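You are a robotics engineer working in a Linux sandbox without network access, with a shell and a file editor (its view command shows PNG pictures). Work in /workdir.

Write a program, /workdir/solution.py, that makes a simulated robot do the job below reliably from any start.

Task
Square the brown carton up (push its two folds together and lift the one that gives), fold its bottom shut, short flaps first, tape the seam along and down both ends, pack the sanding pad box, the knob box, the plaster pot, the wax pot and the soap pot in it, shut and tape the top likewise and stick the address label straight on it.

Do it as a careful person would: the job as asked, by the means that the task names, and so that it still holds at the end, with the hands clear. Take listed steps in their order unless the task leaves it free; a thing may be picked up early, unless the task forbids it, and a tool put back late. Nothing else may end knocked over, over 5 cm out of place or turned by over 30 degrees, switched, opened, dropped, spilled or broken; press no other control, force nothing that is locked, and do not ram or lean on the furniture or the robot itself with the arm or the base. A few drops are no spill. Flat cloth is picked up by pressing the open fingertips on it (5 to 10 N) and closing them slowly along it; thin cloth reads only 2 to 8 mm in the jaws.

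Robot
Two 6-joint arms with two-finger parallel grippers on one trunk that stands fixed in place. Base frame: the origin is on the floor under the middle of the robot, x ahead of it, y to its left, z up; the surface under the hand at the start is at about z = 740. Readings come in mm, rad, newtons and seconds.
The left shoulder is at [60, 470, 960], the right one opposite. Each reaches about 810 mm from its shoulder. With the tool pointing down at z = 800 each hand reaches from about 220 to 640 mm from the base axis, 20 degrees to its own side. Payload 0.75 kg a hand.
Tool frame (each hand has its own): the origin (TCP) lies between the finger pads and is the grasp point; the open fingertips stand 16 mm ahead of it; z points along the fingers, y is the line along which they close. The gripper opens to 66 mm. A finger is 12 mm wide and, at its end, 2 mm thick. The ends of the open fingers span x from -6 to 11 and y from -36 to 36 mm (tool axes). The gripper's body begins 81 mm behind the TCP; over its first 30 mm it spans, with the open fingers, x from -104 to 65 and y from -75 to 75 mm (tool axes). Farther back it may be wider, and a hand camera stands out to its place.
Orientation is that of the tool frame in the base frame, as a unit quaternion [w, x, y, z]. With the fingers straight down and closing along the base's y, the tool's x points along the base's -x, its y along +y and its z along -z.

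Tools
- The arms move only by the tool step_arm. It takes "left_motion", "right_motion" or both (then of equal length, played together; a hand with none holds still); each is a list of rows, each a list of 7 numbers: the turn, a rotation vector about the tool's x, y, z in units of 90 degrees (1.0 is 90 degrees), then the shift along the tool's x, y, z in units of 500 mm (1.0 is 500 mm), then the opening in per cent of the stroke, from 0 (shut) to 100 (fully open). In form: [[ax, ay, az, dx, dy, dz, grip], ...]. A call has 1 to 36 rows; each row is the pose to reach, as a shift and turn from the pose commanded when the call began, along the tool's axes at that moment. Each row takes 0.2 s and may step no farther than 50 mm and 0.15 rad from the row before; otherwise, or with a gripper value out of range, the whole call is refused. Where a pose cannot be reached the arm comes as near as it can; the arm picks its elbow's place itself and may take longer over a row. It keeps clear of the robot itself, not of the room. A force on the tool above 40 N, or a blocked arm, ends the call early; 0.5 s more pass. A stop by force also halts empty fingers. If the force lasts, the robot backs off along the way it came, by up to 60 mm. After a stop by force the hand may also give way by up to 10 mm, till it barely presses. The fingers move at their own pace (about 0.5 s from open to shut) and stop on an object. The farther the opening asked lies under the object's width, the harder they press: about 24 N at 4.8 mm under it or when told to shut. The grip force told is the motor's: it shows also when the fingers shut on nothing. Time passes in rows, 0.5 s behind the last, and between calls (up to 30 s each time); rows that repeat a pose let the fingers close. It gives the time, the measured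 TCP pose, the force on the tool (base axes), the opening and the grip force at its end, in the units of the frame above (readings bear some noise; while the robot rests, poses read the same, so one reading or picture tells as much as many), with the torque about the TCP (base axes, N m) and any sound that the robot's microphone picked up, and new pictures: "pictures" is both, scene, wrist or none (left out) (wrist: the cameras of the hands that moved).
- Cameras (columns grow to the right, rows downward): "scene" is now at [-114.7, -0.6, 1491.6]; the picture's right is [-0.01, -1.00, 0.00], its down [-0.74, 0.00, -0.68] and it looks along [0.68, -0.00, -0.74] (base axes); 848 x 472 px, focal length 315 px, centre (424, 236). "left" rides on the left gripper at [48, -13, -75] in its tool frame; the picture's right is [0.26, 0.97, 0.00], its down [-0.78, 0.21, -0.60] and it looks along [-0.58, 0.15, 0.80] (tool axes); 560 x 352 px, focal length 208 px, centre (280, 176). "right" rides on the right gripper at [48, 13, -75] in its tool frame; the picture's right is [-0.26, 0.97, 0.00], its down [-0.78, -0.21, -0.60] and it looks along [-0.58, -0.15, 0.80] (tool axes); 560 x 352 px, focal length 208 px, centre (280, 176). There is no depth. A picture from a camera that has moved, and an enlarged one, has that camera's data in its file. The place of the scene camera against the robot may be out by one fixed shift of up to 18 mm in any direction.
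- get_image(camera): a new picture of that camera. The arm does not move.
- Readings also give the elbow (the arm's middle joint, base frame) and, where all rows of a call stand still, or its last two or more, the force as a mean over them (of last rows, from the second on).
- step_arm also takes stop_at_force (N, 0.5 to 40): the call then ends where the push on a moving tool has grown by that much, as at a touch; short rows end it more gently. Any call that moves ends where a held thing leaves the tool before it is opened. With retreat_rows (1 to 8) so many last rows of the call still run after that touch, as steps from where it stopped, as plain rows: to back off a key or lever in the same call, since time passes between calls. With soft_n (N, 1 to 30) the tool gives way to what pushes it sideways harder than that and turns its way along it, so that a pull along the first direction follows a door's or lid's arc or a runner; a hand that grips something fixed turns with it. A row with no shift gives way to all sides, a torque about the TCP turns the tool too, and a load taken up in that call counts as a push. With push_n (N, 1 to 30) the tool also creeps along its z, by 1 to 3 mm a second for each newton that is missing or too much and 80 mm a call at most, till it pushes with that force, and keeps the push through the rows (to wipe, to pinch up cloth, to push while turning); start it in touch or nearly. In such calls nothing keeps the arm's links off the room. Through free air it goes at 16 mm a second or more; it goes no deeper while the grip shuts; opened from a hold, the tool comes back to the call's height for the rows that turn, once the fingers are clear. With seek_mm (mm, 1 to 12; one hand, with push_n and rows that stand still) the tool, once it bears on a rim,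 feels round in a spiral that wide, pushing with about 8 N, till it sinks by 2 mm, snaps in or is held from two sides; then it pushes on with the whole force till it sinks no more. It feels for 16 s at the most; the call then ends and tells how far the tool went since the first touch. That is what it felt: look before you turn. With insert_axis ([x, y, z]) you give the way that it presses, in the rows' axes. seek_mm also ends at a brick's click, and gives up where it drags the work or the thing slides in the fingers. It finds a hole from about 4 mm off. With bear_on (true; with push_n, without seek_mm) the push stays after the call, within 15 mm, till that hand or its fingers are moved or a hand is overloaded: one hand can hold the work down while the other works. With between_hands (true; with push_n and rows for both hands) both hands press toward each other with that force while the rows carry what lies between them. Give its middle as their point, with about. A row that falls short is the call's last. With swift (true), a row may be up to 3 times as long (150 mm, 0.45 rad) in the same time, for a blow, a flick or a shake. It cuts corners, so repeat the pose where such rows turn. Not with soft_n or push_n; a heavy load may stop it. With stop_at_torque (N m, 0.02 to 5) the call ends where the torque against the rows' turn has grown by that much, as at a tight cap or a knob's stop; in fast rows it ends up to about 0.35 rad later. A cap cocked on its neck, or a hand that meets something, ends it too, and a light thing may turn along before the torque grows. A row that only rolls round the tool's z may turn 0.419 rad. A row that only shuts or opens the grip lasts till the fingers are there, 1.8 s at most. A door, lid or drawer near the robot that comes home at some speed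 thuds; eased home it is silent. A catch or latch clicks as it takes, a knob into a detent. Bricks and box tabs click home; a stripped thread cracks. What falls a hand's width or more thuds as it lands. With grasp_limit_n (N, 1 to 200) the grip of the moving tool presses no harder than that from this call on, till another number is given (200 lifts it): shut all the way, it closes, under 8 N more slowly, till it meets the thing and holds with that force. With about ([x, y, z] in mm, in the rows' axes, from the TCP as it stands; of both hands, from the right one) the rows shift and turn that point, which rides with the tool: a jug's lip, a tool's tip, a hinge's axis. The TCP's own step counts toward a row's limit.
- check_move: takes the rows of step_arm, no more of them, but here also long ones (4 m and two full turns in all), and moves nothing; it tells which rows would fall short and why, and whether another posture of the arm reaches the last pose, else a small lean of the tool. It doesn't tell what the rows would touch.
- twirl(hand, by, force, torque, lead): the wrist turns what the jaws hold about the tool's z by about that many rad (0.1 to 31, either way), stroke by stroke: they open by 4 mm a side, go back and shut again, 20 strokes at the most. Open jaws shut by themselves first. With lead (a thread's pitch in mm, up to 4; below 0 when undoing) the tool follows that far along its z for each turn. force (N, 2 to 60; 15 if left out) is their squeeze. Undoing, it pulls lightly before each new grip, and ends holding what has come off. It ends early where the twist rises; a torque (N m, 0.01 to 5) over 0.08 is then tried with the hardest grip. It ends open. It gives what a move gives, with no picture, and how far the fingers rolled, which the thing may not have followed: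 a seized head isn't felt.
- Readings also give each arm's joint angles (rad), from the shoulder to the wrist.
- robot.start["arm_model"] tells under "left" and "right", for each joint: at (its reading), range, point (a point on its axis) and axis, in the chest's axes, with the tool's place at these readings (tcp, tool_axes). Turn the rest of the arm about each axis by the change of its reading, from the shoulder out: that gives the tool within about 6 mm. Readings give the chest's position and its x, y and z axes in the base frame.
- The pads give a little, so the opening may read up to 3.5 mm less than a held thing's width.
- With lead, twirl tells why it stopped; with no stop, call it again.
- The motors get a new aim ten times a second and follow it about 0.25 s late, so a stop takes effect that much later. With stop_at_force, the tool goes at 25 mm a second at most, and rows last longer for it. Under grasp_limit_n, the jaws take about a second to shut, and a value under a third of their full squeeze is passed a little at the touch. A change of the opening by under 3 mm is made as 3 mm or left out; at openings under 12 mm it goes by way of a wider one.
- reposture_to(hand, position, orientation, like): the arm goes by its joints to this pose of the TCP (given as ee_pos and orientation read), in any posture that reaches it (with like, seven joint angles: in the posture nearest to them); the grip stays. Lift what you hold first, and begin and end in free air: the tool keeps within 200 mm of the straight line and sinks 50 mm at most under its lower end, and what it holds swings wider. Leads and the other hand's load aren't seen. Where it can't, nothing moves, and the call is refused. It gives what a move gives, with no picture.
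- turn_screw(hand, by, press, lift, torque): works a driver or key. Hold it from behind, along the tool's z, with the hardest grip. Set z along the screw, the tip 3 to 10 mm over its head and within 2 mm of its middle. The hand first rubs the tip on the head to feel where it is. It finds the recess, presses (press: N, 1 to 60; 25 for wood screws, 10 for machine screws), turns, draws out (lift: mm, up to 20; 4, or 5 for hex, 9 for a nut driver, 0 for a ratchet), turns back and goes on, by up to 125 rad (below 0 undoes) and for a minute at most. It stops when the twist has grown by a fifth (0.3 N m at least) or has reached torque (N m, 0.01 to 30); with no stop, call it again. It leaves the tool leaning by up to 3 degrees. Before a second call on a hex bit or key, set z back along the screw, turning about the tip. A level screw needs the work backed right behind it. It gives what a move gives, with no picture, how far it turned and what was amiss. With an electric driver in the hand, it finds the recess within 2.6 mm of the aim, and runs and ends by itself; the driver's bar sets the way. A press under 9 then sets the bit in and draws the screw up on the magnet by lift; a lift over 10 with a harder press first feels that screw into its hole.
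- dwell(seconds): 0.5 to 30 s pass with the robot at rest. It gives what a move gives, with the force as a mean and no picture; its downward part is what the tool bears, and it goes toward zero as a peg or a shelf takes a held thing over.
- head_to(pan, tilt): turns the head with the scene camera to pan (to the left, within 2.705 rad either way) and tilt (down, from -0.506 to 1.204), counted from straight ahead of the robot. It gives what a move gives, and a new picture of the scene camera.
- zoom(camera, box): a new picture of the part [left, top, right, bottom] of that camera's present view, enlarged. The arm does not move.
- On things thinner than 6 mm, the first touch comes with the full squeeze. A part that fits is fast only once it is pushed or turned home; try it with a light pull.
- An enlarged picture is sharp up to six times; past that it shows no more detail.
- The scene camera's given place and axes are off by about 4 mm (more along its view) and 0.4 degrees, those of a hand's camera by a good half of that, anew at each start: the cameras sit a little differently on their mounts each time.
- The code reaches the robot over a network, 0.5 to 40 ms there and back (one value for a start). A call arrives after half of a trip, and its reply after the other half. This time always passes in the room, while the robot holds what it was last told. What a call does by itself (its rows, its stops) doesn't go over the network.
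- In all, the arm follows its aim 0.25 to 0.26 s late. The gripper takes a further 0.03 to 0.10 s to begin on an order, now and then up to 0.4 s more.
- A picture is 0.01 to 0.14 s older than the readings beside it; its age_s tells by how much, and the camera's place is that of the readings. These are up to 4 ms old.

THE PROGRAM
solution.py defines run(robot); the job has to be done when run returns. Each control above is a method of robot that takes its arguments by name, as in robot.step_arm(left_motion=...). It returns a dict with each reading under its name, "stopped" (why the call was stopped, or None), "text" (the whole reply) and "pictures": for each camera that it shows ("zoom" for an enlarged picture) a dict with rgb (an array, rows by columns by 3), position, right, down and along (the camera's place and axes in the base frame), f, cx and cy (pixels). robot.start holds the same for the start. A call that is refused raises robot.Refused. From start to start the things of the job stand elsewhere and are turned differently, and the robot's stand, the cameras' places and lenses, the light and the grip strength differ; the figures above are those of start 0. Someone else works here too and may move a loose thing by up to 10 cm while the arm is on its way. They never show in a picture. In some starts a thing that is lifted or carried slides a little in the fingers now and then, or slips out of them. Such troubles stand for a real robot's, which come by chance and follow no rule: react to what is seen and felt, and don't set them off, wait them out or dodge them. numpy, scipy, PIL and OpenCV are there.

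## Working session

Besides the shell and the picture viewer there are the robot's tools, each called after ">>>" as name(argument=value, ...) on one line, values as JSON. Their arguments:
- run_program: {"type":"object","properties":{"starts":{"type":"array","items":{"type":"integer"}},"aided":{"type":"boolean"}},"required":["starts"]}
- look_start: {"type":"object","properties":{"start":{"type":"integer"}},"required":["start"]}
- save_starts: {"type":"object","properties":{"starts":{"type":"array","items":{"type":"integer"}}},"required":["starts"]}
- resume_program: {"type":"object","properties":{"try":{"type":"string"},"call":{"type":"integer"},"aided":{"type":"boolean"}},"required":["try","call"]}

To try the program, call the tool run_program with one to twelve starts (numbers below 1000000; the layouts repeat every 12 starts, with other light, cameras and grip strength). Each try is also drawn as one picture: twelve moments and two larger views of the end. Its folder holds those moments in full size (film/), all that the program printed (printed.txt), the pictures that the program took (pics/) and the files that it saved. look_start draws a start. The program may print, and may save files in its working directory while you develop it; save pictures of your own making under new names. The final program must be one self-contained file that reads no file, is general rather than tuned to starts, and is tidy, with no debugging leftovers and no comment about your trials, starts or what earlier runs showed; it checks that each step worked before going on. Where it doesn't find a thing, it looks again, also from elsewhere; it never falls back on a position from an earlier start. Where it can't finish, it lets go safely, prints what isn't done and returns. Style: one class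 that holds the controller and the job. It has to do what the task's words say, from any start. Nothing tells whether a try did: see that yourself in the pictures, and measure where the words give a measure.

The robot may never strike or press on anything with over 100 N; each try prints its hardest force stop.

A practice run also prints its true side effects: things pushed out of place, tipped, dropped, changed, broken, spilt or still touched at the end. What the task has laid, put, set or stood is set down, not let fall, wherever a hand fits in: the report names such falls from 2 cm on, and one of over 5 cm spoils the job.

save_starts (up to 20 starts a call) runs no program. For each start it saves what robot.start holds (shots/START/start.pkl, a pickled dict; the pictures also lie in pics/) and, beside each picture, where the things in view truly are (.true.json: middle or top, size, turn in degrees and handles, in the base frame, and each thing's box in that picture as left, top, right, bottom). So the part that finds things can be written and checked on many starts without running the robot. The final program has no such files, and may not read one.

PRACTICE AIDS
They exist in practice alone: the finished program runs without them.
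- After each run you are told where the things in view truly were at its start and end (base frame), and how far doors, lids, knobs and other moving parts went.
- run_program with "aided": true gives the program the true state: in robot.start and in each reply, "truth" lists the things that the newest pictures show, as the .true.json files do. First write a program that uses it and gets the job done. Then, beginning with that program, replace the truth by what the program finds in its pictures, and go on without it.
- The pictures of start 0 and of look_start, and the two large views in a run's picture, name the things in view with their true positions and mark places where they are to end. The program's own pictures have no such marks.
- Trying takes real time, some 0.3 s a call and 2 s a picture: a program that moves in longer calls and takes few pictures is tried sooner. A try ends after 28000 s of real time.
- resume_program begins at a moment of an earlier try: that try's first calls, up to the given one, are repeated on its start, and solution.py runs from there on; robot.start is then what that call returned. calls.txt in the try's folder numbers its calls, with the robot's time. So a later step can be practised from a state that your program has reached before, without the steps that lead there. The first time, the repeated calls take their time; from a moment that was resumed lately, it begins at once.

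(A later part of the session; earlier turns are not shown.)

```bash
cd /workdir; cat src/20_control.py src/30_sight.py
```

```text
class Packer:
    """The controller of both arms, the robot's sight and the job."""

    def __init__(self, robot):
        self.robot = robot
        self.reading = robot.start
        self.scene_error = np.zeros(6)
        self.carton = None   # where the carton was last seen or put
        self.gun = None      # where the gun belongs, while it is in the hand
        self.arms = {}
        for hand in HANDS:
            self.arms[hand] = SimpleNamespace(offset=np.zeros(6), mount=np.zeros(6), bias=np.zeros(6), grip=100.0,
                                              weight=0.0, contact=np.zeros(3))
            self.adopt_pose(hand)

    # ---------------------------------------------------------------- arm control

    def call(self, control, **arguments):
        reply = getattr(self.robot, control)(**arguments)
        if 'left_ee_pos' in reply:
            self.reading = reply
        return reply

    def read_pose(self, hand):
        w, x, y, z = self.reading[hand + '_orientation']
        return vec(*self.reading[hand + '_ee_pos']), Rotation.from_quat([x, y, z, w]).as_matrix()

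    def read_joints(self, hand):
        return np.delete(vec(*self.reading[hand + '_joint angles']), 2)

    def joints(self, hand):
        """The true joint angles."""
        return self.read_joints(hand) + self.arms[hand].offset

    def pose(self, hand):
        """The true pose of the tool."""
        p, R = self.read_pose(hand)
        (p0, R0), (p1, R1) = forward(hand, self.read_joints(hand)), forward(hand, self.joints(hand))
        return p + p1 - p0, R1 @ R0.T @ R

    def point(self, hand, point=FINGERTIP):
        p, R = self.pose(hand)
        return p + R @ point

    def width(self, hand):
        return self.reading[hand + '_grip_width']

    def adopt_pose(self, hand):
        """Take the measured pose as the commanded one, as the robot does after a stop."""
        arm = self.arms[hand]
        arm.command = self.read_pose(hand)
        arm.way = Way(*self.pose(hand), arm.grip, np.zeros(3))
        arm.q = inverse(hand, arm.way.p, arm.way.R)
        arm.trend, arm.bias = np.zeros((2, 6))

    def command_for(self, hand, way):
        """The command that brings the soft, rubbing joints to a way point with its force."""
        arm = self.arms[hand]
        q = inverse(hand, way.p, way.R)
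        arm.trend = np.clip(arm.trend + (q - arm.q) / 0.002, -1, 1)
        arm.q, arm.way, arm.grip = q, way, way.grip
        q = q - arm.offset + arm.bias + DEAD_BAND * arm.trend
        if way.push.any() or arm.weight:
            q = q + jacobian(hand, arm.q, arm.contact).T @ (way.push + arm.weight * Z) / STIFFNESS
        arm.command = forward(hand, q)
        return arm.command

    def rows_through(self, paths, step, swing, ramp):
        """Way points for the hands, cut into rows that run together."""
        rows = {hand: [self.arms[hand].way] for hand in paths}
        for i in range(max(map(len, paths.values()))):
            legs, count = {}, 1
            for hand, path in paths.items():
                old = rows[hand][-1]
                new = Way(*(o if n is None else n for o, n in zip(old, path[min(i, len(path) - 1)])))
                legs[hand] = old, new, rotvec(old.R.T @ new.R)
                need = (np.linalg.norm(new.p - old.p) / step, np.degrees(np.linalg.norm(legs[hand][2])) / swing,
                        np.linalg.norm(new.push - old.push) / 6)
                count = max(count, int(np.ceil(max(need) - 1e-6)))
            for hand, (old, new, spin) in legs.items():
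                for f in np.arange(1, count + 1) / count:
                    rows[hand].append(Way(old.p + f * (new.p - old.p), old.R @ from_rotvec(f * spin),
                                          old.grip + f * (new.grip - old.grip) if ramp else new.grip,
                                          old.push + f * (new.push - old.push)))
        return {hand: path[1:] for hand, path in rows.items()}

    def move(self, left=None, right=None, step=30.0, swing=6.5, ramp=False, **options):
        """Move through way points in straight lines."""
        paths = {hand: [path] if isinstance(path, Way) else path
                 for hand, path in zip(HANDS, (left, right)) if path is not None}
        rows = self.rows_through(paths, step, swing, ramp)
        for first in range(0, len(next(iter(rows.values()))), 36):
            motions = {}
            for hand in rows:
                p0, R0 = self.arms[hand].command
                motion = motions[hand + '_motion'] = []
                for way in rows[hand][first:first + 36]:
                    p, R = self.command_for(hand, way)
                    motion.append(np.r_[rotvec(R0.T @ R) / (np.pi / 2), (p - p0) @ R0 / 500, way.grip].tolist())
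            reply = self.call('step_arm', **motions, **options)
            if reply['stopped'] or 'out of reach' in reply['text']:
                for hand in HANDS if reply['stopped'] else rows:
                    self.adopt_pose(hand)
                raise Stopped(reply['stopped'] or 'an arm fell short')

    def shift(self, left=None, right=None, **options):
        ways = {hand: Way(self.arms[hand].way.p + by) for hand, by in zip(HANDS, (left, right)) if by is not None}
        self.move(**ways, **options)

    def settle(self, *hands, within=1.5, tries=3):
        """Close the loop on the measured joints until the hands stand where they are wanted."""
        for _ in range(tries):
            ways = {}
            for hand in hands:
                arm, (p, R) = self.arms[hand], self.pose(hand)
                if np.linalg.norm(p - arm.way.p) < within and np.linalg.norm(rotvec(R.T @ arm.way.R)) < 0.02:
                    continue
                error = np.clip(arm.q - inverse(hand, p, R), -0.03, 0.03)
                large = np.abs(error) > vec(1.2, 1.2, 1.5, 8, 3, 8) / 1000
                reverses = large & (np.sign(error) * arm.trend < 0.9)
                arm.bias = np.clip(arm.bias + large * np.where(reverses, 0.6, 0.9) * error, -0.04, 0.04)
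                arm.trend = np.where(reverses, 0.8 * np.sign(error), arm.trend)
                ways[hand] = arm.way
            if not ways:
                return
            self.move(**ways)

    def swing_to(self, left=None, right=None, grip=None):
        """Move the joints straight to these angles."""
        goals = {hand: q for hand, q in zip(HANDS, (left, right)) if q is not None}
        count = 1
        for hand, q in goals.items():
            poses = [forward(hand, c) for c in np.linspace(self.arms[hand].q, q, 21)]
            for (p0, R0), (p1, R1) in zip(poses, poses[1:]):
                need = max(np.linalg.norm(p1 - p0) / 36, np.linalg.norm(rotvec(R0.T @ R1)) / 0.12)
                count = max(count, int(np.ceil(20 * need)), int(np.abs(q - self.arms[hand].q).max() / 0.15))
        paths = {hand: [Way(*forward(hand, c), grip, np.zeros(3))
                        for c in np.linspace(self.arms[hand].q, q, count + 1)[1:]] for hand, q in goals.items()}
        self.move(**paths, step=40, swing=7.5)

    def enter(self, left=None, right=None, grip=None):
        """Swing the hands to the start of their paths, after checking that they can follow them."""
        paths = {hand: path for hand, path in zip(HANDS, (left, right)) if path is not None}
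        if any(ease(hand, path) < 0 for hand, path in paths.items()):
            raise Trouble('the work lies out of reach')
        self.swing_to(**{hand: inverse(hand, *path[0][:2]) for hand, path in paths.items()}, grip=grip)

    def park(self, *hands):
        self.swing_to(**{hand: PARKED for hand in hands or HANDS})

    @staticmethod
    def per_hand(stages):
        """A list of way points for both hands, as one path for each hand."""
        return {hand: [stage[hand] for stage in stages] for hand in stages[0]}

    def touch(self, hand, by, force=9.0):
        """Creep on until something is touched; tell whether it was."""
        try:
            self.shift(**{hand: by}, step=3, stop_at_force=force)
        except Stopped:
            return True
        return False

    def wait(self, seconds):
        self.call('dwell', seconds=seconds)

    # ---------------------------------------------------------------- cameras and calibration

    def picture(self, camera, box=None):
        """A new picture with the camera's place as the robot reads it."""
        if box is None:
            data = self.call('get_image', camera=camera)['pictures'][camera]
        else:
            data = self.call('zoom', camera=camera, box=[int(b) for b in box])['pictures']['zoom']
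        return self.view_of(data)

    @staticmethod
    def view_of(data):
        axes = np.array([data[name] for name in ('right', 'down', 'along')], float).T
        return View(data['rgb'], vec(*data['position']), axes, data['f'], vec(data['cx'], data['cy']))

    @staticmethod
    def true_scene_view(view, error):
        return view._replace(origin=view.origin + error[:3], axes=from_rotvec(error[3:]) @ view.axes)

    @staticmethod
    def true_hand_view(view, hand, q, offset, mount):
        (p0, R0), (p1, R1) = forward(hand, q), forward(hand, q + offset)
        return view._replace(origin=p1 + R1 @ ((view.origin - p0) @ R0 + mount[:3]),
                             axes=R1 @ from_rotvec(mount[3:]) @ R0.T @ view.axes)

    def box_round(self, points):
        """The part of the scene camera's picture that holds these points."""
        height, width = self.overview.rgb.shape[:2]
        pixels = project(self.true_scene_view(self.overview, self.scene_error), points)
        low, high = pixels.min(0), pixels.max(0)
        size = np.minimum(max(*((high - low) / (width, height)), 1 / 6), 1) * vec(width, height)
        corner = np.clip((low + high - size) / 2, 0, (width, height) - size)
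        return np.r_[corner, corner + size]

    def look_at(self, centre, size):
        """An enlarged picture of the space of this size round centre, by the scene camera."""
        corners = centre + np.array(list(product((-0.5, 0.5), repeat=3))) * size
        return self.true_scene_view(self.picture('scene', self.box_round(corners)), self.scene_error)

    def look_from(self, hand):
        self.wait(STILL)
        view, arm = self.picture(hand), self.arms[hand]
        return self.true_hand_view(view, hand, self.read_joints(hand), arm.offset, arm.mount)

    @staticmethod
    def texture(view, ground):
        """The fine pattern that a view shows at a grid of points, and where it is not hidden by the robot."""
        rgb = sample(view.rgb, project(view, ground))
        seen = cv2.morphologyEx(np.uint8((rgb[..., 0] > 45) & (rgb[..., 0] >= rgb[..., 2])),
                                cv2.MORPH_CLOSE, np.ones((7, 7)))
        grey = np.log(rgb.mean(-1, dtype=np.float32) + 25)
        return cv2.GaussianBlur(grey, (0, 0), 1) - cv2.GaussianBlur(grey, (0, 0), 5), seen

    def match_patches(self, view, ground, pattern, known, reach):
        """Pairs of a pixel in a hand's view and the point of the map that looks the same."""
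        half = 16
        own, seen = self.texture(view, ground)
        usable = cv2.erode(seen, np.ones((2 * half + 5,) * 2)) & known
        edge, pixels, points = half + reach, [], []
        for i, j in np.argwhere(usable[edge:-edge:18, edge:-edge:18]) * 18 + edge:
            likeness = cv2.matchTemplate(pattern[i - edge:i + edge + 1, j - edge:j + edge + 1],
                                         own[i - half:i + half + 1, j - half:j + half + 1], cv2.TM_CCOEFF_NORMED)
            a, b = np.unravel_index(likeness.argmax(), likeness.shape)
            if likeness[a, b] < 0.55 or min(a, b) < 1 or max(a, b) >= 2 * reach:
                continue
            lines = np.array([likeness[a - 1:a + 2, b], likeness[a, b - 1:b + 2]])
            sharpness = 2 * lines[:, 1] - lines[:, 0] - lines[:, 2]
            if sharpness.min() > 0.03:
                pixels.append(project(view, ground[i, j]))
                points.append(ground[i + a - reach, j + b - reach]
                              + np.r_[(lines[:, 2] - lines[:, 0]) / (2 * sharpness), 0])
        return np.reshape(pixels, (-1, 2)), np.reshape(points, (-1, 3))

    def table_map(self, tiles, error):
        """A map of the table with a point per mm: the points, their pattern, and where that is known."""
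        views = [self.true_scene_view(tile, error) for tile in tiles]
        ground = np.stack(np.broadcast_arrays(*np.ogrid[200:760, -620:620], TABLE), -1)
        flat = self.find_flat(views[0])
        if flat is not None:
            u, w, _ = np.moveaxis((ground - flat.p) @ flat.R, -1, 0)
            inside = (np.abs(w) < 135) & (u > -120) & (u < 291)
            ground[inside, 2] += np.interp(u[inside], [-120, 50], [7.5, 13.5])
        pattern, known = np.zeros(ground.shape[:2], np.float32), np.zeros(ground.shape[:2], np.uint8)
        for view in views:
            own, seen = self.texture(view, ground)
            seen = cv2.erode(seen, np.ones((25, 25)))
            pattern, known = np.where(seen, own, pattern), known | seen
        return ground, pattern, known

    def fit_errors(self, tiles, shots):
        """The errors of the scene camera, the joints and the hand cameras that make all views agree."""
        spread = np.r_[[12] * 3, [0.012] * 3, np.tile(np.r_[[0.04] * 6, [2] * 3, [0.004] * 3], 2)]

        def hand_view(x, hand, q, view):
            offset, mount = (x * spread)[6:].reshape(2, 2, 6)[HANDS.index(hand)]
            return self.true_hand_view(view, hand, q, offset, mount)

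        def misfit(x, pairs):
            scene = self.true_scene_view(tiles[0], (x * spread)[:6])
            return np.concatenate([project(hand_view(x, *shot), cast(scene, theirs, z)) - pixels
                                   for shot, pixels, theirs, z in pairs])

        x = np.zeros(len(spread))
        for reach, scales in ((45, np.geomspace(15, 1.5, 10)), (12, np.geomspace(2, 0.5, 6)), (5, [0.3] * 6)):
            ground, pattern, known = self.table_map(tiles, (x * spread)[:6])
            scene, pairs = self.true_scene_view(tiles[0], (x * spread)[:6]), []
            for shot in shots:
                pixels, points = self.match_patches(hand_view(x, *shot), ground, pattern, known, reach)
                pairs.append((shot, pixels, project(scene, points), points[:, 2]))
            for scale in scales:
                errors = misfit(x, pairs)
                weight = np.repeat(1 / np.hypot(scale, np.linalg.norm(errors, axis=1)), 2)
                slopes = np.stack([(misfit(x + d, pairs) - errors).ravel() for d in np.eye(len(x)) * 1e-4], 1) * 1e4
                slopes *= weight[:, None]
                x = x - np.linalg.solve(slopes.T @ slopes + 4 * np.eye(len(x)),
                                        slopes.T @ (errors.ravel() * weight) + 4 * x)
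        agreeing = [(np.linalg.norm(misfit(x, [pair]), axis=1) < 1).sum() for pair in pairs]
        self.dbg = slopes, spread, pairs, x, misfit
        return x * spread, np.reshape(agreeing, (-1, 2))

    def calibrate(self):
        """Measure how the readings are off, by comparing the hands' views of the table with the head's."""
        self.park()
        self.call('head_to', pan=0.0, tilt=0.88)
        self.wait(STILL)
        self.overview = self.picture('scene')
        for _ in range(3):
            tiles = [self.look_at(vec(x, y, TABLE), size) for x, y, size in (
                (450, 0, (480, 640, 0)), (360, 340, (280, 400, 0)), (360, -340, (280, 400, 0)),
                (360, 0, (280, 400, 0)), (610, 0, (280, 500, 0)))]
            shots = []
            for q in CALIBRATION_POSES:
                self.swing_to(q, q, grip=100.0)
                self.wait(STILL)
                shots += [(hand, self.read_joints(hand), self.picture(hand)) for hand in HANDS]
            self.park()
            errors, agreeing = self.fit_errors(tiles, shots)
            if (agreeing > 25).sum(0).min() >= 5:
                self.scene_error = errors[:6]
                for hand, (offset, mount) in zip(HANDS, errors[6:].reshape(2, 2, 6)):
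                    arm = self.arms[hand]
                    arm.offset, arm.mount, arm.q = offset, mount, arm.q + offset
                    arm.way = Way(*forward(hand, arm.q), arm.grip, np.zeros(3))
                return
        raise Trouble('the cameras could not be calibrated')
```

```bash
cd /workdir; cat src/40_find.py src/50_square.py src/55_fold.py
```

```text
    # ---------------------------------------------------------------- finding things

    @staticmethod
    def edge_field(view, faint):
        """For each pixel the doubled direction of its edge, of length near one where the edge is clear."""
        image = cv2.GaussianBlur(np.log(view.rgb.astype(np.float32) + 30), (0, 0), 1)
        gx, gy = (cv2.Sobel(image, cv2.CV_32F, *order) / 8 for order in ((1, 0), (0, 1)))
        xx, yy, xy = (gx * gx).mean(-1), (gy * gy).mean(-1), (gx * gy).mean(-1)
        return np.stack([yy - xx, -2 * xy], -1) / (xx + yy + faint ** 2)[..., None]

    @staticmethod
    def edge_scores(view, field, lines):
        """How well each line (guesses by lines by two ends) runs along an edge: about 0 to 1."""
        ends = project(view, lines)
        start, run = ends[:, :, 0], ends[:, :, 1] - ends[:, :, 0]
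        pixels = start[:, :, None] + run[:, :, None] * np.linspace(0.06, 0.94, 10)[:, None]
        values = sample(field, pixels.reshape(len(lines), -1, 2)).reshape(pixels.shape).mean(2)
        doubled = 2 * np.arctan2(run[..., 1], run[..., 0])
        return values[..., 0] * np.cos(doubled) + values[..., 1] * np.sin(doubled)

    @staticmethod
    def likeness(view, colour, bridge=1):
        """For each pixel, from 0 to 1, how much it is like this colour; gaps so wide in pixels are bridged."""
        ratio = np.log(cv2.blur(view.rgb, (2, 2)).astype(np.float32) + 20) - np.log(np.float32(colour) + 20)
        brighter = ratio.mean(-1)
        like = np.exp(-((ratio - brighter[..., None]) ** 2).sum(-1) / 0.25 ** 2 - brighter ** 2 / 0.5 ** 2)
        return cv2.morphologyEx(like, cv2.MORPH_CLOSE, np.ones((bridge, bridge)))

    def fit(self, view, shape, guess, reach, yaw_reach, faint=0.03):
        """The place and yaw near a guess at which a shape agrees best with a view, and how well (0 to 1)."""
        lines, field = np.array(shape.lines, float), self.edge_field(view, faint)
        size, pixel = np.ptp(lines[..., :2], axis=(0, 1)).max(), np.linalg.norm(guess.p - view.origin) / view.f
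        likeness = None if shape.colour is None else self.likeness(view, shape.colour, int(4 / pixel) * 2 + 1)

        def agreement(blurred, places, R):
            score = self.edge_scores(view, blurred, lines @ R.T + places[:, None, None]).mean(1)
            if likeness is None:
                return score
            coloured = sample(likeness, project(view, np.array(shape.spots) @ R.T + places[:, None])).mean(1)
            return score * (0.1 + 0.9 * coloured)

        best, spans = vec(*guess.p[:2], azimuth_of(guess.R[:, 0])), vec(reach, reach, yaw_reach)
        for step in [step for step in (5.0, 2.0, 0.7) if step < reach / 2]:
            steps = vec(step, step, np.degrees(2 * step / size))
            grids = [b + np.arange(-(r // s), r // s + 1) * s for b, r, s in zip(best, spans, steps)]
            places = np.array(list(product(grids[0], grids[1], [guess.p[2]])))
            blurred = cv2.GaussianBlur(field, (0, 0), max(0.5 * step / pixel, 0.8))
            scores = np.array([agreement(blurred, places, turn(Z, yaw)) for yaw in grids[2]])
            i, j = np.unravel_index(scores.argmax(), scores.shape)
            best, spans = vec(*places[j, :2], grids[2][i]), np.minimum(1.7 * steps, spans)
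        return Way(vec(*best[:2], guess.p[2]), turn(Z, best[2])), scores[i, j]

    def found(self, view, shape, guess, reach, yaw_reach, least, faint=0.03):
        """The pose of a shape near a guess, or None where it agrees less than the least."""
        pose, score = self.fit(view, shape, guess, reach, yaw_reach, faint)
        return pose if score > least else None

    def search(self, name, centre, size, find, hand=None):
        """Find a thing in a space with the scene camera; failing that, look from above with a free hand."""
        pose = find(self.look_at(centre, size))
        if pose is None and hand:
            self.enter(**{hand: [Way(vec(min(centre[0], 480) - 130, centre[1], TABLE + 340), frame(-Z, x=-X))]})
            pose = find(self.look_from(hand))
            self.park(hand)
        if pose is None:
            raise Trouble(f'the {name} is not seen')
        return pose

    def find_flat(self, view):
        """The flat carton: the middle of its lowest long wall, with x towards the right fold."""
        lines, middle = [], vec(85, 0, 0)
        for w in (-1, 1):
            lines += chain((-117.5, 55 * w, 7.5), (-117.5, 131 * w, 7.5), (47.5, 131 * w, 13.5), (47.5, 55 * w, 13.5))
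            lines += chain((52.5, 55 * w, 13.5), (52.5, 135 * w, 13.5), (287.5, 135 * w, 13.5), (287.5, 55 * w, 13.5))
        pose = self.found(view, Shape(lines - middle), Way(vec(440, 0, TABLE), turn(Z, -90)), 150, 35, 0.4)
        return pose and Way(pose.p - pose.R @ middle, pose.R)

    def see_flat(self):
        return self.search('flat carton', vec(450, 0, TABLE), (480, 640, 0), self.find_flat, 'left')

    def see_sleeve(self):
        """The opened carton on its long wall: the place under its middle, and the angle of its short walls."""
        def shape(angle):
            lean, top = 85 * np.cos(np.radians(angle)) * X, (170 * np.sin(np.radians(angle)) + 5) * Z
            lines = chain(vec(-118, -135, 2) - lean, vec(118, -135, 2) - lean)
            lines += [(vec(x, -131, 8) - lean, vec(x, -131, -6) + top + lean) for x in (-122, 122)]
            lines += [(vec(x, -50, 0) + top + lean, vec(x, 50, 0) + top + lean) for x in (-123.5, 123.5)]
            return Shape(lines + chain(*rectangle(top + lean, 236, 270)))

        def find(view):
            fits = [(*self.fit(view, shape(angle), self.carton, 90, 20), angle) for angle in range(62, 100, 4)]
            pose, score, angle = max(fits, key=lambda fit: fit[1])
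            return (pose, angle) if score > 0.33 else None

        self.carton, angle = self.search('opened carton', self.carton.p + 90 * Z, (400, 480, 180), find, 'left')
        return angle

    def see_carton(self, height, hand='right', reach=110):
        """The standing carton, whose top edges are at this height."""
        def find(view):
            lines = box_edges(rectangle(height * Z, 247, 177), (view.origin - self.carton.p) @ self.carton.R)
            return self.found(view, Shape(lines), self.carton, reach, reach / 4, 0.3)

        self.carton = self.search('carton', self.carton.p + height / 2 * Z, (290 + reach, 290 + reach, height), find, hand)
        return self.carton

    @staticmethod
    def shape_of(good, eye=None):
        """A good's top; with the camera's place in the good's axes, also what it sees of the sides."""
        length, width, height = good.size
        top = height * Z
        corners = ring(top, length / 2) if good.round else rectangle(top, length, width)
        lines = chain(*corners)
        if eye is not None and good.round:
            foot = ring(0 * Z, length / 2, azimuth_of(eye) - 88, azimuth_of(eye) + 88, 1)
            lines += 2 * [(point, point + top) for point in foot]
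        elif eye is not None:
            lines = box_edges(corners, eye)
        return Shape(lines, [top + f * (corner - top) for corner in corners for f in (0.5, 0.8)], good.colour)

    def fit_good(self, view, good, guess, reach, yaw_reach=10):
        shape = self.shape_of(good, (view.origin - guess.p) @ guess.R)
        return self.fit(view, shape, guess, reach, 0 if good.round else yaw_reach, 0.02)

    def find_good(self, view, good):
        """Where a good stands, or None."""
        guess = Way(vec(500, 390, BOARD), np.eye(3))
        if good.round:
            pose, score = self.fit_good(view, good, self.fit_good(view, good, guess, 240)[0], 6)
        else:
            rough, _ = self.fit(view, self.shape_of(good), guess, 240, 90)
            pose, score = max((self.fit_good(view, good, Way(rough.p, rough.R @ turn(Z, yaw)), 45) for yaw in (0, 90)),
                              key=lambda fit: fit[1])
        return pose if score > (0.45 if good.round else 0.2) else None

    def see_goods(self, goods):
        """Where those of these goods stand that are seen; the first has to be."""
        def find(view):
            poses = {good: self.find_good(view, good) for good in goods}
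            return poses[goods[0]] and {good: pose for good, pose in poses.items() if pose}

        return self.search(goods[0].name, vec(500, 390, BOARD + 30), (500, 440, 80), find, 'left')

    def find_gun(self, view, guess=Way(vec(440, -300, TABLE + 29), np.eye(3)), reach=160):
        """The lying tape gun, or None."""
        top = ROLL + 25 * Z
        lines = chain(*ring(top, 53)) + chain(*ring(top, 36.5))
        lines += 3 * chain((-25, -8, -12), (-148, -8, -12)) + 3 * chain((-25, -27.5, 11), (-148, -27.5, 11))
        spots = ring(top, 26, count=6) + [vec(x, -18.5, 10) for x in range(-140, -40, 15)]
        return self.found(view, Shape(lines, spots, RED), guess, reach, reach / 4, 0.25)

    def see_gun(self):
        return self.search('tape gun', vec(440, -320, TABLE + 30), (480, 360, 60), self.find_gun, 'right')

    def find_label(self, view, guess, reach):
        """The address label, with x along it towards the top of its print, or None."""
        corners = rectangle(0 * Z, 114, 76)
        shape = Shape(chain(*corners), [0.9 * corner for corner in corners], WHITE)
        return self.found(view, shape, guess, reach, 40, 0.35, 0.06)

    def see_label(self, guess, reach):
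        size = (130 + 2 * reach, 100 + 2 * reach, 0)
        return self.search('label', guess.p, size, lambda view: self.find_label(view, guess, reach), 'right')

    # ---------------------------------------------------------------- squaring up

    @staticmethod
    def poke(flat, hand, along, height, lean=15, grip=100.0, push=0 * Z):
        """The outer fingertip so far from the flat carton's left fold, with the hand leaning outwards."""
        side, u = SIDE[hand], flat.R[:, 0]
        R = frame(heading(azimuth_of(u) + 90 - 90 * side, 90 - lean), y=-u)
        return tip_at(flat.p + flat.R @ vec(along - 120, -36, height), R, grip, push, vec(2, 0.33 * side * grip, 16))

    def room_to_square(self, flat, goods, gun):
        """How near the hands and the folds come to other things when the carton is opened where it lies."""
        ways = [self.poke(flat, *stage) for stage in (('left', -9, 4), ('left', 14, 0, 30), ('right', 419, 8))]
        hands = np.concatenate([way.p + hand_outline(66) @ way.R.T for way in ways])
        folds = flat.p + np.array(list(product((-120, 291), range(-135, 136, 15), [0]))) @ flat.R.T
        return min(room_round(goods + gun, hands), room_round(goods, folds) - 25, room_round(gun, folds) + 4)

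    def slide_flat(self, flat, goal):
        """Press two fingertips on the flat carton and draw it over the table."""
        def tips(f, height, force=0.0):
            R = turn(Z, f * azimuth_of(flat.R.T @ goal.R[:, 0])) @ flat.R
            return {hand: tip_at(flat.p + f * (goal.p - flat.p) + R @ vec(along, 0, height),
                                 R @ frame(heading(90, 80), x=-Y), 0.0, -force * Z)
                    for hand, along in zip(HANDS, (-85, 240))}

        self.enter(**self.per_hand([tips(0, 130), tips(0, 8), tips(1, 8)]), grip=0.0)
        self.move(**tips(0, 25))
        self.settle(*HANDS, within=3)
        self.move(**self.per_hand([tips(0, 7.5), tips(0, 7.5, 6)]), step=6)
        self.move(**tips(1, 7.5, 6), step=8)
        self.move(**self.per_hand([tips(1, 15), tips(1, 130)]))
        self.park()

    def make_room(self):
        """Slide the flat carton to where the hands fit beside both folds."""
        goods, gun = list(self.see_goods(GOODS).items()), self.see_gun()
        gun = [(part, Way(gun.p + gun.R @ place, gun.R)) for part, place in GUN_PARTS]
        places = [Way(vec(x, y, TABLE), turn(Z, yaw))
                  for x, y, yaw in product(range(420, 460, 8), range(20, 140, 4), range(-99, -83, 3))]
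        goal = max(places, key=lambda place: min(self.room_to_square(place, goods, gun), 20)
                   - 0.1 * abs(place.p[0] - 436) - 0.4 * abs(azimuth_of(place.R[:, 0]) + 90))
        enough = min(self.room_to_square(goal, goods, gun) - 5, 8)
        for _ in range(3):
            flat = self.see_flat()
            near = np.linalg.norm(flat.p - goal.p) < 12 and abs(azimuth_of(flat.R.T @ goal.R[:, 0])) < 3
            if near and self.room_to_square(flat, goods, gun) > enough:
                return flat
            self.slide_flat(flat, goal)
        return self.see_flat()

    def open_flat(self, flat):
        """Push the folds together, lift the right one, and bend the walls over until they stay square."""
        u, table = flat.R[:, 0], dict.fromkeys(HANDS, 0.0)

        def poke(hand, along, height, *arguments, **options):
            return self.poke(flat, hand, along, height + table[hand], *arguments, **options)

        def opened(angle, force, lean=43, grip=0.0):
            c, s = np.cos(np.radians(angle)), np.sin(np.radians(angle))
            slid = np.clip(175 - (62 * c / s if 170 * s > 62 else 170 * c), 2, 75)
            return dict(left=poke('left', slid - 2 * s, 4 - min(angle / 3, 5), lean, grip, force * u),
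                        right=poke('right', slid + 240 + 170 * c, 3 + 170 * s,
                                   push=-force * unit((240 + 170 * c) * u + 170 * s * Z)))

        paths = {hand: [poke(hand, along, height) for height in (130, 14)] for hand, along in zip(HANDS, (-9, 419))}
        self.enter(**paths, grip=100.0)
        self.move(**paths)
        self.settle(*HANDS)
        for hand in HANDS:
            if not self.touch(hand, -30 * Z):
                raise Trouble('the table is not felt beside the carton')
            table[hand] = self.point(hand, vec(2, 33 * SIDE[hand], 16))[2] - TABLE
        self.move(poke('left', -9, 4), poke('right', 419, 8.5))
        self.settle(*HANDS, within=0.8)
        self.move(poke('left', 0, 3.5), poke('right', 410, 8.5), step=3)
        for force in (4, 10):
            self.move(Way(push=force * u), Way(push=-force * u))
        for stage in ((7, 10, 15, 100), (12, 10, 22, 100), (20, 8, 30, 100), (28, 6, 38, 100), (35, 4, 43, 100)):
            self.move(**opened(*stage), step=8)
        self.move(**opened(35, 4), ramp=True)
        for stage in ((50, 2), (70, 1), (90, 0), (100, 0)):
            self.move(**opened(*stage), step=8)
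        self.move(right=Way(push=-4 * Z))
        self.move(Way(self.arms['left'].way.p - 25 * u + 8 * Z), opened(110, 0)['right']._replace(push=-4 * Z), step=6)
        self.shift(left=-30 * u + 120 * Z)
        self.shift(left=-60 * u + 60 * Z)
        self.move(right=[opened(angle, 0)['right']._replace(push=-4 * Z) for angle in (120, 130, 136)], step=8)
        self.wait(25)
        self.move(right=[opened(angle, 0)['right'] for angle in (125, 110, 95, 80)], step=10)
        self.shift(right=90 * u + 80 * Z)
        self.park()
        self.carton = Way(flat.p + 90 * u, flat.R)

    def square_up(self):
        self.open_flat(self.make_room())
        if self.see_sleeve() < 74:
            raise Trouble('the carton does not stay square')

    # ---------------------------------------------------------------- turning the carton over

    @staticmethod
    def pinch(centre, height, azimuth, roll=90, depth=28, grip=0.0, dips=(0, -25)):
        """Both hands on the ends of two short flaps, which reach to 131 mm from this middle of the carton."""
        R = turn(Z, azimuth) @ turn(X, -roll)
        return {hand: tip_at(vec(*centre, TABLE + height) + R @ vec(-SIDE[hand] * 121.75, depth - 131, 0),
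                             R @ frame(heading(90, dip), x=-Z), grip) for hand, dip in zip(HANDS, dips)}

    def stand_up(self):
        """Take the lying sleeve by its short bottom flaps, stand it bottom up and turn it to the work place."""
        start, azimuth, middle = self.carton.p[:2], azimuth_of(self.carton.R[:, 0]), vec(385, -15)
        approach = [self.pinch(start, height, azimuth, 0, depth, 80, (dip, dip))
                    for height, depth, dip in ((210, -25, 30), (132, -16, 26), (122, 20, 22), (88.5, 28, 20))]
        rolling = [self.pinch(start + f * (middle - start), 88.5 * np.cos(f * np.pi / 2) + 135 * np.sin(f * np.pi / 2)
                              + 36 * np.sqrt(f * (1 - f)), azimuth + f * wrap(-90 - azimuth), 90 * f, dips=(20, 20))
                   for f in np.linspace(0, 1, 7)]
        self.enter(**self.per_hand(approach + rolling), grip=80)
        self.move(**approach[1])
        self.settle(*HANDS, within=2.5)
        self.move(**self.per_hand(approach[2:]), step=15)
        self.move(**rolling[0])
        self.move(**self.per_hand(rolling[1:-1]), step=20, swing=5)
        self.move(**rolling[-1], step=8, swing=3)
        self.move(Way(grip=45.0), Way(grip=45.0))
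        self.move(**self.pinch(middle, 135, -90, grip=45.0))
        self.carton = Way(vec(*middle, TABLE), turn(Z, -90))
        self.carry_round(BOTTOM_UP)
        self.see_carton(BOTTOM_UP + WALL + FLAP)

    def carry_round(self, base):
        """Shut the fingers on the upright short flaps and set the carton down at its work place."""
        start, azimuth, goal, height = self.carton.p[:2], azimuth_of(self.carton.R[:, 0]), WORK_PLACE[base], base + 52.5
        path = [self.pinch(start + f * (goal - start), height + up, azimuth + f * (WORK_AZIMUTH - azimuth))
                for f, up in ((0, 0), (0, 12), (0.25, 12), (0.5, 12), (0.75, 12), (1, 12), (1, -1))]
        self.move(**path[0])
        self.move(**self.per_hand(path[1:-1]), step=20, swing=5)
        self.carton = Way(vec(*goal, TABLE), turn(Z, WORK_AZIMUTH))
        self.move(**path[-1], step=5)
        self.move(Way(grip=60.0), Way(grip=60.0))
        self.move(**self.pinch(goal, height, WORK_AZIMUTH, depth=-50, grip=60.0), step=20)
        self.park()

    def put_in_place(self, base):
        """Look at the open carton, and carry it to its work place unless it stands there."""
        for _ in range(3):
            carton = self.see_carton(base + WALL + FLAP)
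            place, azimuth = carton.p[:2], azimuth_of(carton.R[:, 0])
            if np.linalg.norm(place - WORK_PLACE[base]) < 16 and abs(azimuth - WORK_AZIMUTH) < 6:
                return carton
            above = [self.pinch(place, base + 52.5, azimuth, depth=depth, grip=100.0) for depth in (-50, -18, 28)]
            self.enter(**self.per_hand(above), grip=100.0)
            self.move(**above[1])
            self.settle(*HANDS, within=2.5)
            self.move(**above[2], step=15)
            self.carry_round(base)
        raise Trouble('the carton does not come to its work place')

    def turn_over(self):
        """Take two opposite corners of the carton in the open fingers and roll it over about that diagonal."""
        diagonal, middle, line, low, high = unit((-101.5, 64, 0)), vec(410, -15), 102.0, 82, 106

        def corners(centre, height, azimuth, f=0.0, force=6.0, out=0.0):
            R = turn(Z, azimuth - azimuth_of(diagonal)) @ turn(diagonal, -180 * f)
            return {hand: tip_at(vec(*centre, TABLE + height) + SIDE[hand] * (120 + out) * R @ diagonal,
                                 R @ frame(heading(48 - 90 * SIDE[hand], 34 - 68 * f), x=Z), 100.0,
                                 -SIDE[hand] * force * R @ diagonal) for hand in HANDS}

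        carton = self.see_carton(BOTTOM_UP + WALL + CARD)
        start, azimuth = carton.p[:2], azimuth_of(carton.R @ diagonal)
        approach = [corners(start, height, azimuth, 0, 0, out) for height, out in ((290, 62), (high, 50), (high, 12))]
        rolling = [corners(start, high + 25, azimuth)]
        rolling += [corners(middle, np.interp(f, [0, 0.2, 0.6, 1], [175, 218, 218, 115]), line, f)
                    for f in np.linspace(0, 1, 13)]
        leave = [corners(middle, height, line, 1, force, out) for height, force, out in (
            (low + 1, 6, 0), (low + 2, 0, 0), (low + 5, 0, 45), (200, 0, 65), (290, 0, 40))]
        self.enter(**self.per_hand(approach + rolling + leave), grip=100.0)
        self.move(**self.per_hand(approach[:2]))
        self.move(**approach[2], step=15)
        self.settle(*HANDS, within=2.5)
        self.move(**self.per_hand([corners(start, high, azimuth, 0, force) for force in (0, 3, 6)]), step=4)
        self.move(**self.per_hand(rolling), step=14)
        self.carton = Way(vec(*middle, TABLE), turn(Z, line + azimuth_of(diagonal)))
        self.move(**leave[0], step=6)
        self.move(**self.per_hand(leave[1:3]), step=12)
        self.move(**self.per_hand(leave[3:]))
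        self.park()
        self.see_carton(UPRIGHT + WALL + FLAP)

    # ---------------------------------------------------------------- folding the flaps

    @staticmethod
    def fork(rim, hand, tip, roll, gap, dip=36, finger=-1, push=(0, 0, 0), splay=0, flap=-1):
        """The open fingers astride the near (-1) or far (1) long flap, pointing in from the hand's own end.

        tip is where the inner (-1) or outer (1) finger ends: so far in from the end, in from the hinge of the
        long flap and above it; push is along the same axes. A roll lifts the outer finger over the inner one.
        """
        axes, sense = np.c_[SIDE[hand] * rim.R[:, 0], -flap * rim.R[:, 1], Z], SIDE[hand] * flap
        R = frame(heading(azimuth_of(axes[:, 0]) + SIDE[hand] * splay, dip), x=-Z) @ turn(Z, sense * roll)
        return tip_at(rim.p + axes @ (tip - vec(120, 85, 0)), R, gap / 0.66, axes @ push,
                      vec(2, sense * finger * gap / 2, 16))

    def fold_flaps(self, rim):
        """Fold the short flaps and hold them down until a long one lies on them; the left hand ends holding all."""
        def both(*arguments, **options):
            return {hand: self.fork(rim, hand, *arguments, **options) for hand in HANDS}

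        def short(angle, radius, roll, force=0.0):
            c, s = np.cos(np.radians(angle)), np.sin(np.radians(angle))
            return both((radius * s - 7 * c, 44, radius * c + 9 * s - 4), roll, 66, push=(force * c, 0, -force * s),
                        splay=np.interp(angle, [-15, 60], [8, 0]))

        def far_long(angle, roll, force, radius=64):
            c, s = np.cos(np.radians(angle)), np.sin(np.radians(angle))
            return self.fork(rim, 'left', (65, radius * s - 4 * c, radius * c + 6 * s), roll, 66, 42, 1,
                             (0, force * c, -force * s), flap=1)

        shorts = [short(-8, 135, 5), short(-15, 50, 10), short(0, 48, 10), short(30, 45, 15, 2), short(60, 40, 20, 4),
                  short(85, 36, 25, 6), both((31, 44, -3), 30, 66, push=(0, 0, -14))]
        near_long = [self.fork(rim, 'right', (31, 44, -3), roll, gap, push=(0, 0, -14))
                     for roll, gap in ((50, 66), (65, 66), (80, 66), (92, 66), (92, 50))]
        leave = [self.fork(rim, 'left', tip, roll, 66)
                 for tip, roll in (((31, 50, 8), 25), ((-25, 56, 40), 20), ((-30, 75, 120), 0))]
        self.enter(**self.per_hand(shorts), grip=100.0)
        self.move(**shorts[1])
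        self.settle(*HANDS, within=2.5)
        self.move(**self.per_hand(shorts[2:]), step=10)
        self.move(right=near_long, swing=4, ramp=True)
        self.move(left=leave[:2], step=12)
        self.move(left=[leave[2], far_long(-10, -20, 0, radius=120), far_long(-18, -20, 0)])
        self.move(left=[far_long(0, -25, 0), far_long(20, -25, 1), far_long(45, -25, 3), far_long(60, -20, 4)], step=10)
        self.move(left=far_long(60, 0, 6), swing=4)
        self.move(right=[self.fork(rim, 'right', tip, 92, 62, splay=splay)
                         for tip, splay in (((29, 46, 3), 0), ((-18, 46, 28), 3), ((-40, 10, 50), 15))], step=12)
        self.move(left=self.fork(rim, 'left', (60, 85, 3), 0, 56, 42, 0, (0, 0, -12)), step=8, ramp=True)
        self.shift(right=vec(-20, -110, 60))
        self.park('right')
```

```bash
cd /workdir; cat src/60_tape.py src/70_pack.py src/90_run.py
```

```text
    # ---------------------------------------------------------------- taping

    @staticmethod
    def over_handle(gun, height, grip=None, back=0.0):
        """The right hand over the lying gun's handle, with its large camera towards the handle's end."""
        return Way(gun.p + gun.R @ (HANDLE + vec(back, 0, height)), frame(-Z, x=gun.R[:, 0]), grip)

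    def take_gun(self):
        """Lift the gun by its handle; its head sinks until the handle rests against the gripper."""
        arm = self.arms['right']
        for _ in range(3):
            gun = self.see_gun()
            self.enter(right=[self.over_handle(gun, height) for height in (230, -6)], grip=70.0)
            self.move(right=self.over_handle(gun, 70))
            self.settle('right')
            seen = self.find_gun(self.look_from('right'), gun, 14)
            if seen and np.linalg.norm(seen.p - gun.p) < 10:
                self.move(right=self.over_handle(gun, -6), step=12)
                self.settle('right')
                self.move(right=Way(grip=0.0))
                if 17 < self.width('right') < 27:
                    break
                self.move(right=Way(grip=70.0))
            self.move(right=self.over_handle(gun, 230))
            self.park('right')
        else:
            raise Trouble('the tape gun could not be gripped')
        self.gun = gun
        self.move(right=[self.over_handle(gun, height, back=back)
                         for back, height in ((15, 60), (45, 120), (75, 165), (75, 260))], step=12)
        arm.contact, arm.weight, arm.bias = GUN_IN_HAND.p + GUN_IN_HAND.R @ ROLLER, 4.0, np.zeros(6)

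    @staticmethod
    def gun_way(roller, travel, tilt, push=0 * Z):
        """The way point that holds the gun's roller there, with the handle leading at this tilt."""
        s, c = np.sin(np.radians(tilt)), np.cos(np.radians(tilt))
        R = np.c_[-s * Z - c * travel, c * Z - s * travel, np.cross(Z, travel)] @ GUN_IN_HAND.R.T
        return tip_at(roller, R, None, push, GUN_IN_HAND.p + GUN_IN_HAND.R @ ROLLER)

    def put_gun_back(self):
        """Set the gun's head on the table and lower the handle until the gun lies where it lay."""
        arm, gun = self.arms['right'], self.gun
        path = [self.over_handle(gun, height, back=back) for back, height in ((75, 260), (75, 165), (75, 135))]
        self.enter(right=path)
        self.move(right=path[1], step=20)
        self.settle('right', within=3)
        self.move(right=path[2], step=8)
        arm.weight, arm.contact = 0.0, np.zeros(3)
        self.move(right=[self.over_handle(gun, height, back=back) for back, height in ((36, 92), (9, 46), (-3, 8))],
                  step=10)
        self.settle('right', within=3)
        self.move(right=self.over_handle(gun, -4, back=-5), step=4)
        self.move(right=Way(grip=70.0))
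        self.gun = None
        self.move(right=self.over_handle(gun, 200), step=25)
        self.park('right')

    def draw_tape(self, rim):
        """Roll the tape up the right end, along the seam and down the left end, and tear it off there."""
        u, aside = rim.R[:, 0], np.zeros(3)

        def roller(along, up, tilt, inward=0.0, down=0.0):
            return self.gun_way(rim.p + rim.R @ (vec(along, 0, up) + aside), -u, tilt,
                                rim.R @ vec(-np.sign(along) * inward, 0, -down))

        def roll(*stages, step=5, steer=Y):
            self.move(right=[roller(*stage) for stage in stages], step=step)
            along, up = stages[-1][:2]
            reached = (self.point('right', self.arms['right'].contact) - rim.p) @ rim.R
            aside[:] = np.clip(aside - 0.7 * steer * (reached - vec(along, 0, up)), -22, 22)

        def steady(along, across, up, azimuth, force=0.0):
            return tip_at(rim.p + rim.R @ vec(along, across, up), frame(heading(azimuth, 45), x=-Z), 0.0, -force * Z)

        self.enter(right=[roller(190, 30, 85), roller(150, -58, 85)])
        self.move(right=[roller(175, -20, 85), roller(150, -58, 85)], step=15)
        self.settle('right')
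        roll((135.5, -58, 85), (135.5, -58, 85, 4), step=4)
        roll((135.5, -8, 85, 4))
        roll((135.5, 0, 85, 3.5), (132, 8.5, 84, 2.5, 4), (123.5, 12, 80, 0, 6), step=4)
        roll((114, 12, 55, 0, 8), (90, 12, 55, 0, 8), step=4)
        roll((54, 12, 55, 0, 8))
        self.move(left=[self.fork(rim, 'left', (42, 85, 18), 0, 56, 42, 0),
                        self.fork(rim, 'left', (20, 100, 40), 0, 0, 42, 0),
                        steady(-60, 90, 40, -80), steady(-10, 66, 25, -90)], step=15)
        self.move(left=steady(-10, 62, 0, -90, 10), step=6)
        roll((-30, 12, 55, 0, 8), step=8)
        roll((-105, 12, 48, 0, 8), step=8)
        roll((-123.5, 12, 44, 0, 8), (-133, 9, 40, 0, 6), (-136, 2, 40, 0, 3), (-137, -6, 40, 0, 1), step=4)
        aside[1:] += -6, -12
        roll((-135.5, -9, 40, 5), steer=Y + Z)
        for up in (-22, -40, -58):
            roll((-135.5, up, 40, 5), step=4, steer=Y + Z)
        roll((-135.5, -58, 58, 3))
        self.move(right=[roller(-175, -45, 65), roller(-215, 25, 80)], step=10)
        self.move(left=steady(-10, 90, 40, -90), right=roller(-200, 65, 85))
        self.shift(left=vec(-20, 150, 60))
        self.park('left')
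        self.move(right=roller(150, 65, 85))

    def seal(self, base):
        """Fold the upper flaps shut and tape them."""
        carton = self.put_in_place(base)
        self.fold_flaps(Way(carton.p + (base + WALL - 0.5) * Z, carton.R))
        carton = self.see_carton(base + WALL + CARD, None, 30)
        self.take_gun()
        self.draw_tape(Way(carton.p + (base + WALL + 2) * Z, carton.R))
        self.put_gun_back()
        self.see_carton(base + WALL + CARD)

    # ---------------------------------------------------------------- packing

    @staticmethod
    def carry(start, end):
        """A way from over the goods to over the carton, which rises above the flaps first."""
        spin = from_rotvec(rotvec(end.R @ start.R.T) / 4)
        return [Way(vec(*(0.75 * start.p + 0.25 * end.p)[:2], end.p[2]), spin @ start.R), end]

    def plan_packing(self, good, standing, carton):
        """The way points that take a good, from the side where the hand has most room, and set it in its place."""
        pose, lift, up = standing[good], max(14, good.size[2] - 21) * Z, TABLE + WALL + FLAP
        others = [(other, standing[other]) for other in standing if other != good]
        target = carton.p + carton.R @ good.place + lift
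        R = carton.R @ frame(heading(good.yaw, 90 - good.lean), x=-heading(good.yaw))
        clear = up + 6 - ((hand_outline(0) - FINGERTIP) @ R.T)[48:, 2].min()
        inside = [tip_at(vec(*target[:2], up + 22) + lift - 20 * carton.R[:, 0], turn(carton.R[:, 1], -14) @ R),
                  tip_at(vec(*target[:2], clear), R), tip_at(target + 9 * Z, R), tip_at(target, R)]
        options, sides = [], range(0, 360, 15 if good.round else 180 if good.size[0] > 60 else 90)
        for side, more in product(sides, (0, 8) if good.round else (0, -8, -14)):
            azimuth = azimuth_of(pose.R[:, 0]) + side
            R = frame(heading(azimuth, 90 - good.lean - more), x=-heading(azimuth))
            grasp = tip_at(pose.p + lift, R)
            before = Way(grasp.p - 70 * R[:, 2], R)
            room = room_round(others, np.concatenate([p + hand_outline(66) @ R.T for p in np.linspace(before.p, grasp.p, 6)]))
            path = [Way(before.p + 80 * Z, R), before, grasp, Way(grasp.p + 120 * Z, R)]
            margin = ease('left', path + self.carry(path[3], inside[0]) + inside)
            if margin > 0:
                width = good.size[0 if side % 180 else 1]
                options.append((min(room, 20) + 40 * min(margin, 0.3) - 1.5 * abs(more), width, more, path))
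        if not options:
            raise Trouble(f'the {good.name} is out of reach')
        _, width, more, path = max(options, key=lambda option: option[0])
        sunk = good.size[0] / 2 * np.sin(np.radians(abs(more))) * Z
        return width, path, inside[:2] + [Way(way.p + sunk / 2, way.R) for way in inside[2:]]

    def pack(self, good):
        """Take a good from where it stands and set it down in the carton."""
        carton = self.put_in_place(UPRIGHT)
        standing = self.see_goods(GOODS[GOODS.index(good):])
        width, (above, before, grasp, high), inside = self.plan_packing(good, standing, carton)
        self.enter(left=[above], grip=100.0)
        self.move(left=before)
        self.settle('left')
        views = self.look_from('left'), self.look_at(standing[good].p + 30 * Z, (160, 160, 80))
        if max(self.fit_good(view, good, standing[good], 5, 3)[1] for view in views) < 0.25:
            raise Trouble(f'the {good.name} is no longer where it was seen')
        self.move(left=grasp, step=15)
        self.settle('left')
        self.move(left=Way(grip=0.0))
        if not -5 < self.width('left') - width < 3:
            raise Trouble(f'the {good.name} is not between the fingers')
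        self.move(left=[high] + self.carry(high, inside[0]))
        self.move(left=inside[1], step=20)
        self.settle('left')
        self.move(left=inside[2], step=15)
        self.settle('left')
        self.move(left=inside[3], step=3)
        self.move(left=Way(grip=min(100.0, (width + 9) / 0.66)))
        self.move(left=inside[1], step=15)
        self.move(left=inside[0])
        self.park('left')

    # ---------------------------------------------------------------- labelling

    @staticmethod
    def label_hold(label, shift, grip, back=0.0, dip=12, tilt=0):
        """The right hand on the corner of a label's free end, coming in from the side."""
        along = heading(75, dip)
        return tip_at(label.p + label.R @ (vec(-47, -22, 0) + shift - back * along),
                      label.R @ turn(Y, -tilt) @ frame(along, y=-Z), grip)

    def take_label(self):
        """Pinch the end of the label that stands out from the feeder, and draw it off."""
        label = self.see_label(Way(vec(420, -470, TABLE + 75), np.eye(3)), 200)
        path = [self.label_hold(label, 110 * Z, 50.0, 60), self.label_hold(label, 0, 50.0, 45), self.label_hold(label, 0, 50.0)]
        self.enter(right=path, grip=50.0)
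        self.move(right=path[1])
        self.settle('right')
        if not self.find_label(self.look_at(label.p, (200, 200, 0)), label, 5):
            raise Trouble('the label is no longer where it was seen')
        self.move(right=path[2], step=10)
        self.settle('right')
        self.move(right=Way(grip=0.0))
        self.move(right=[self.label_hold(label, shift, 0.0)
                         for shift in ((-10, 0, 5), (-30, 0, 15), (-50, 0, 40), (-60, 0, 100))], step=6)
        self.shift(right=90 * Z)

    def stick_label(self):
        """Lay the label on the near long flap, along the seam, and press it on all over."""
        carton = self.see_carton(UPRIGHT + WALL + CARD)
        place = Way(carton.p + carton.R @ vec(0, -42, WALL + 2), carton.R)

        def hold(up, grip=0.0, back=0.0, dip=10, tilt=0):
            return self.label_hold(Way(place.p, place.R @ turn(Z, 2)), (1, 7, up), grip, back, dip, tilt)

        def press(along, across, up=0.0, force=0.0):
            return tip_at(place.p + place.R @ vec(along, across, up), place.R @ frame(heading(-25, 55), y=-heading(-25)),
                          0.0, -force * Z)

        def dab(along, across):
            return [press(along, across, 9), press(along, across), *2 * [press(along, across, 0, 4)], press(along, across, 9)]

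        self.take_label()
        self.enter(right=[hold(120, dip=4, tilt=10), hold(8)])
        self.move(right=hold(40, dip=4, tilt=10))
        self.settle('right')
        self.move(right=[hold(18, dip=6, tilt=6), hold(8)], step=4)
        self.settle('right')
        self.enter(left=[press(0, 22, 110), press(48, 22)], grip=0.0)
        self.move(left=press(0, 22, 12))
        self.settle('left')
        self.move(left=dab(0, 22) + dab(24, 22) + dab(44, 22) + dab(44, 0) + dab(24, 0) + dab(5, 5)[:-1], step=10)
        self.move(right=hold(13, 20.0), ramp=True, step=2)
        self.move(right=hold(13, 20.0, 45), step=5)
        self.move(right=hold(120, 20.0, 60))
        self.park('right')
        self.move(left=press(5, 5, 9))
        for row, across in enumerate((30, 10, -10, -30)):
            self.move(left=[way for along in np.linspace(48, -48, 7) * (-1) ** row for way in dab(along, across)], step=18)
        self.shift(left=110 * Z)
        self.park('left')
        label = self.see_label(place, 30)
        if abs(azimuth_of(self.see_carton(UPRIGHT + WALL + CARD).R.T @ label.R[:, 0])) > 8:
            print('The label is not straight.')

    # ---------------------------------------------------------------- the job

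    def withdraw(self):
        """Ease off, set down what is held, and take both hands out of the way."""

    def attempt(self, name, step, *arguments):
        """Do a step, up to three times; tell whether it worked."""
        for _ in range(1):
            try:
                step(*arguments)
                return True
            except (Trouble, self.robot.Refused) as trouble:
                print(f'Trying to {name}: {trouble}.')
                self.withdraw()
        return False

    def work(self):
        """Do the job step by step, and tell what is not done."""
        steps = [('calibrate the cameras', self.calibrate), ('square the carton up', self.square_up),
                 ('stand the carton bottom up', self.stand_up), ('shut and tape the bottom', self.seal, BOTTOM_UP),
                 ('turn the carton over', self.turn_over), *((f'pack the {good.name}', self.pack, good) for good in GOODS),
                 ('shut and tape the top', self.seal, UPRIGHT), ('stick the label on', self.stick_label)]
        for done, step in enumerate(steps):
            if not self.attempt(*step):
                print('Not done:', ', '.join(name for name, *_ in steps[done:]))
                return


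def run(robot):
    Packer(robot).work()
```

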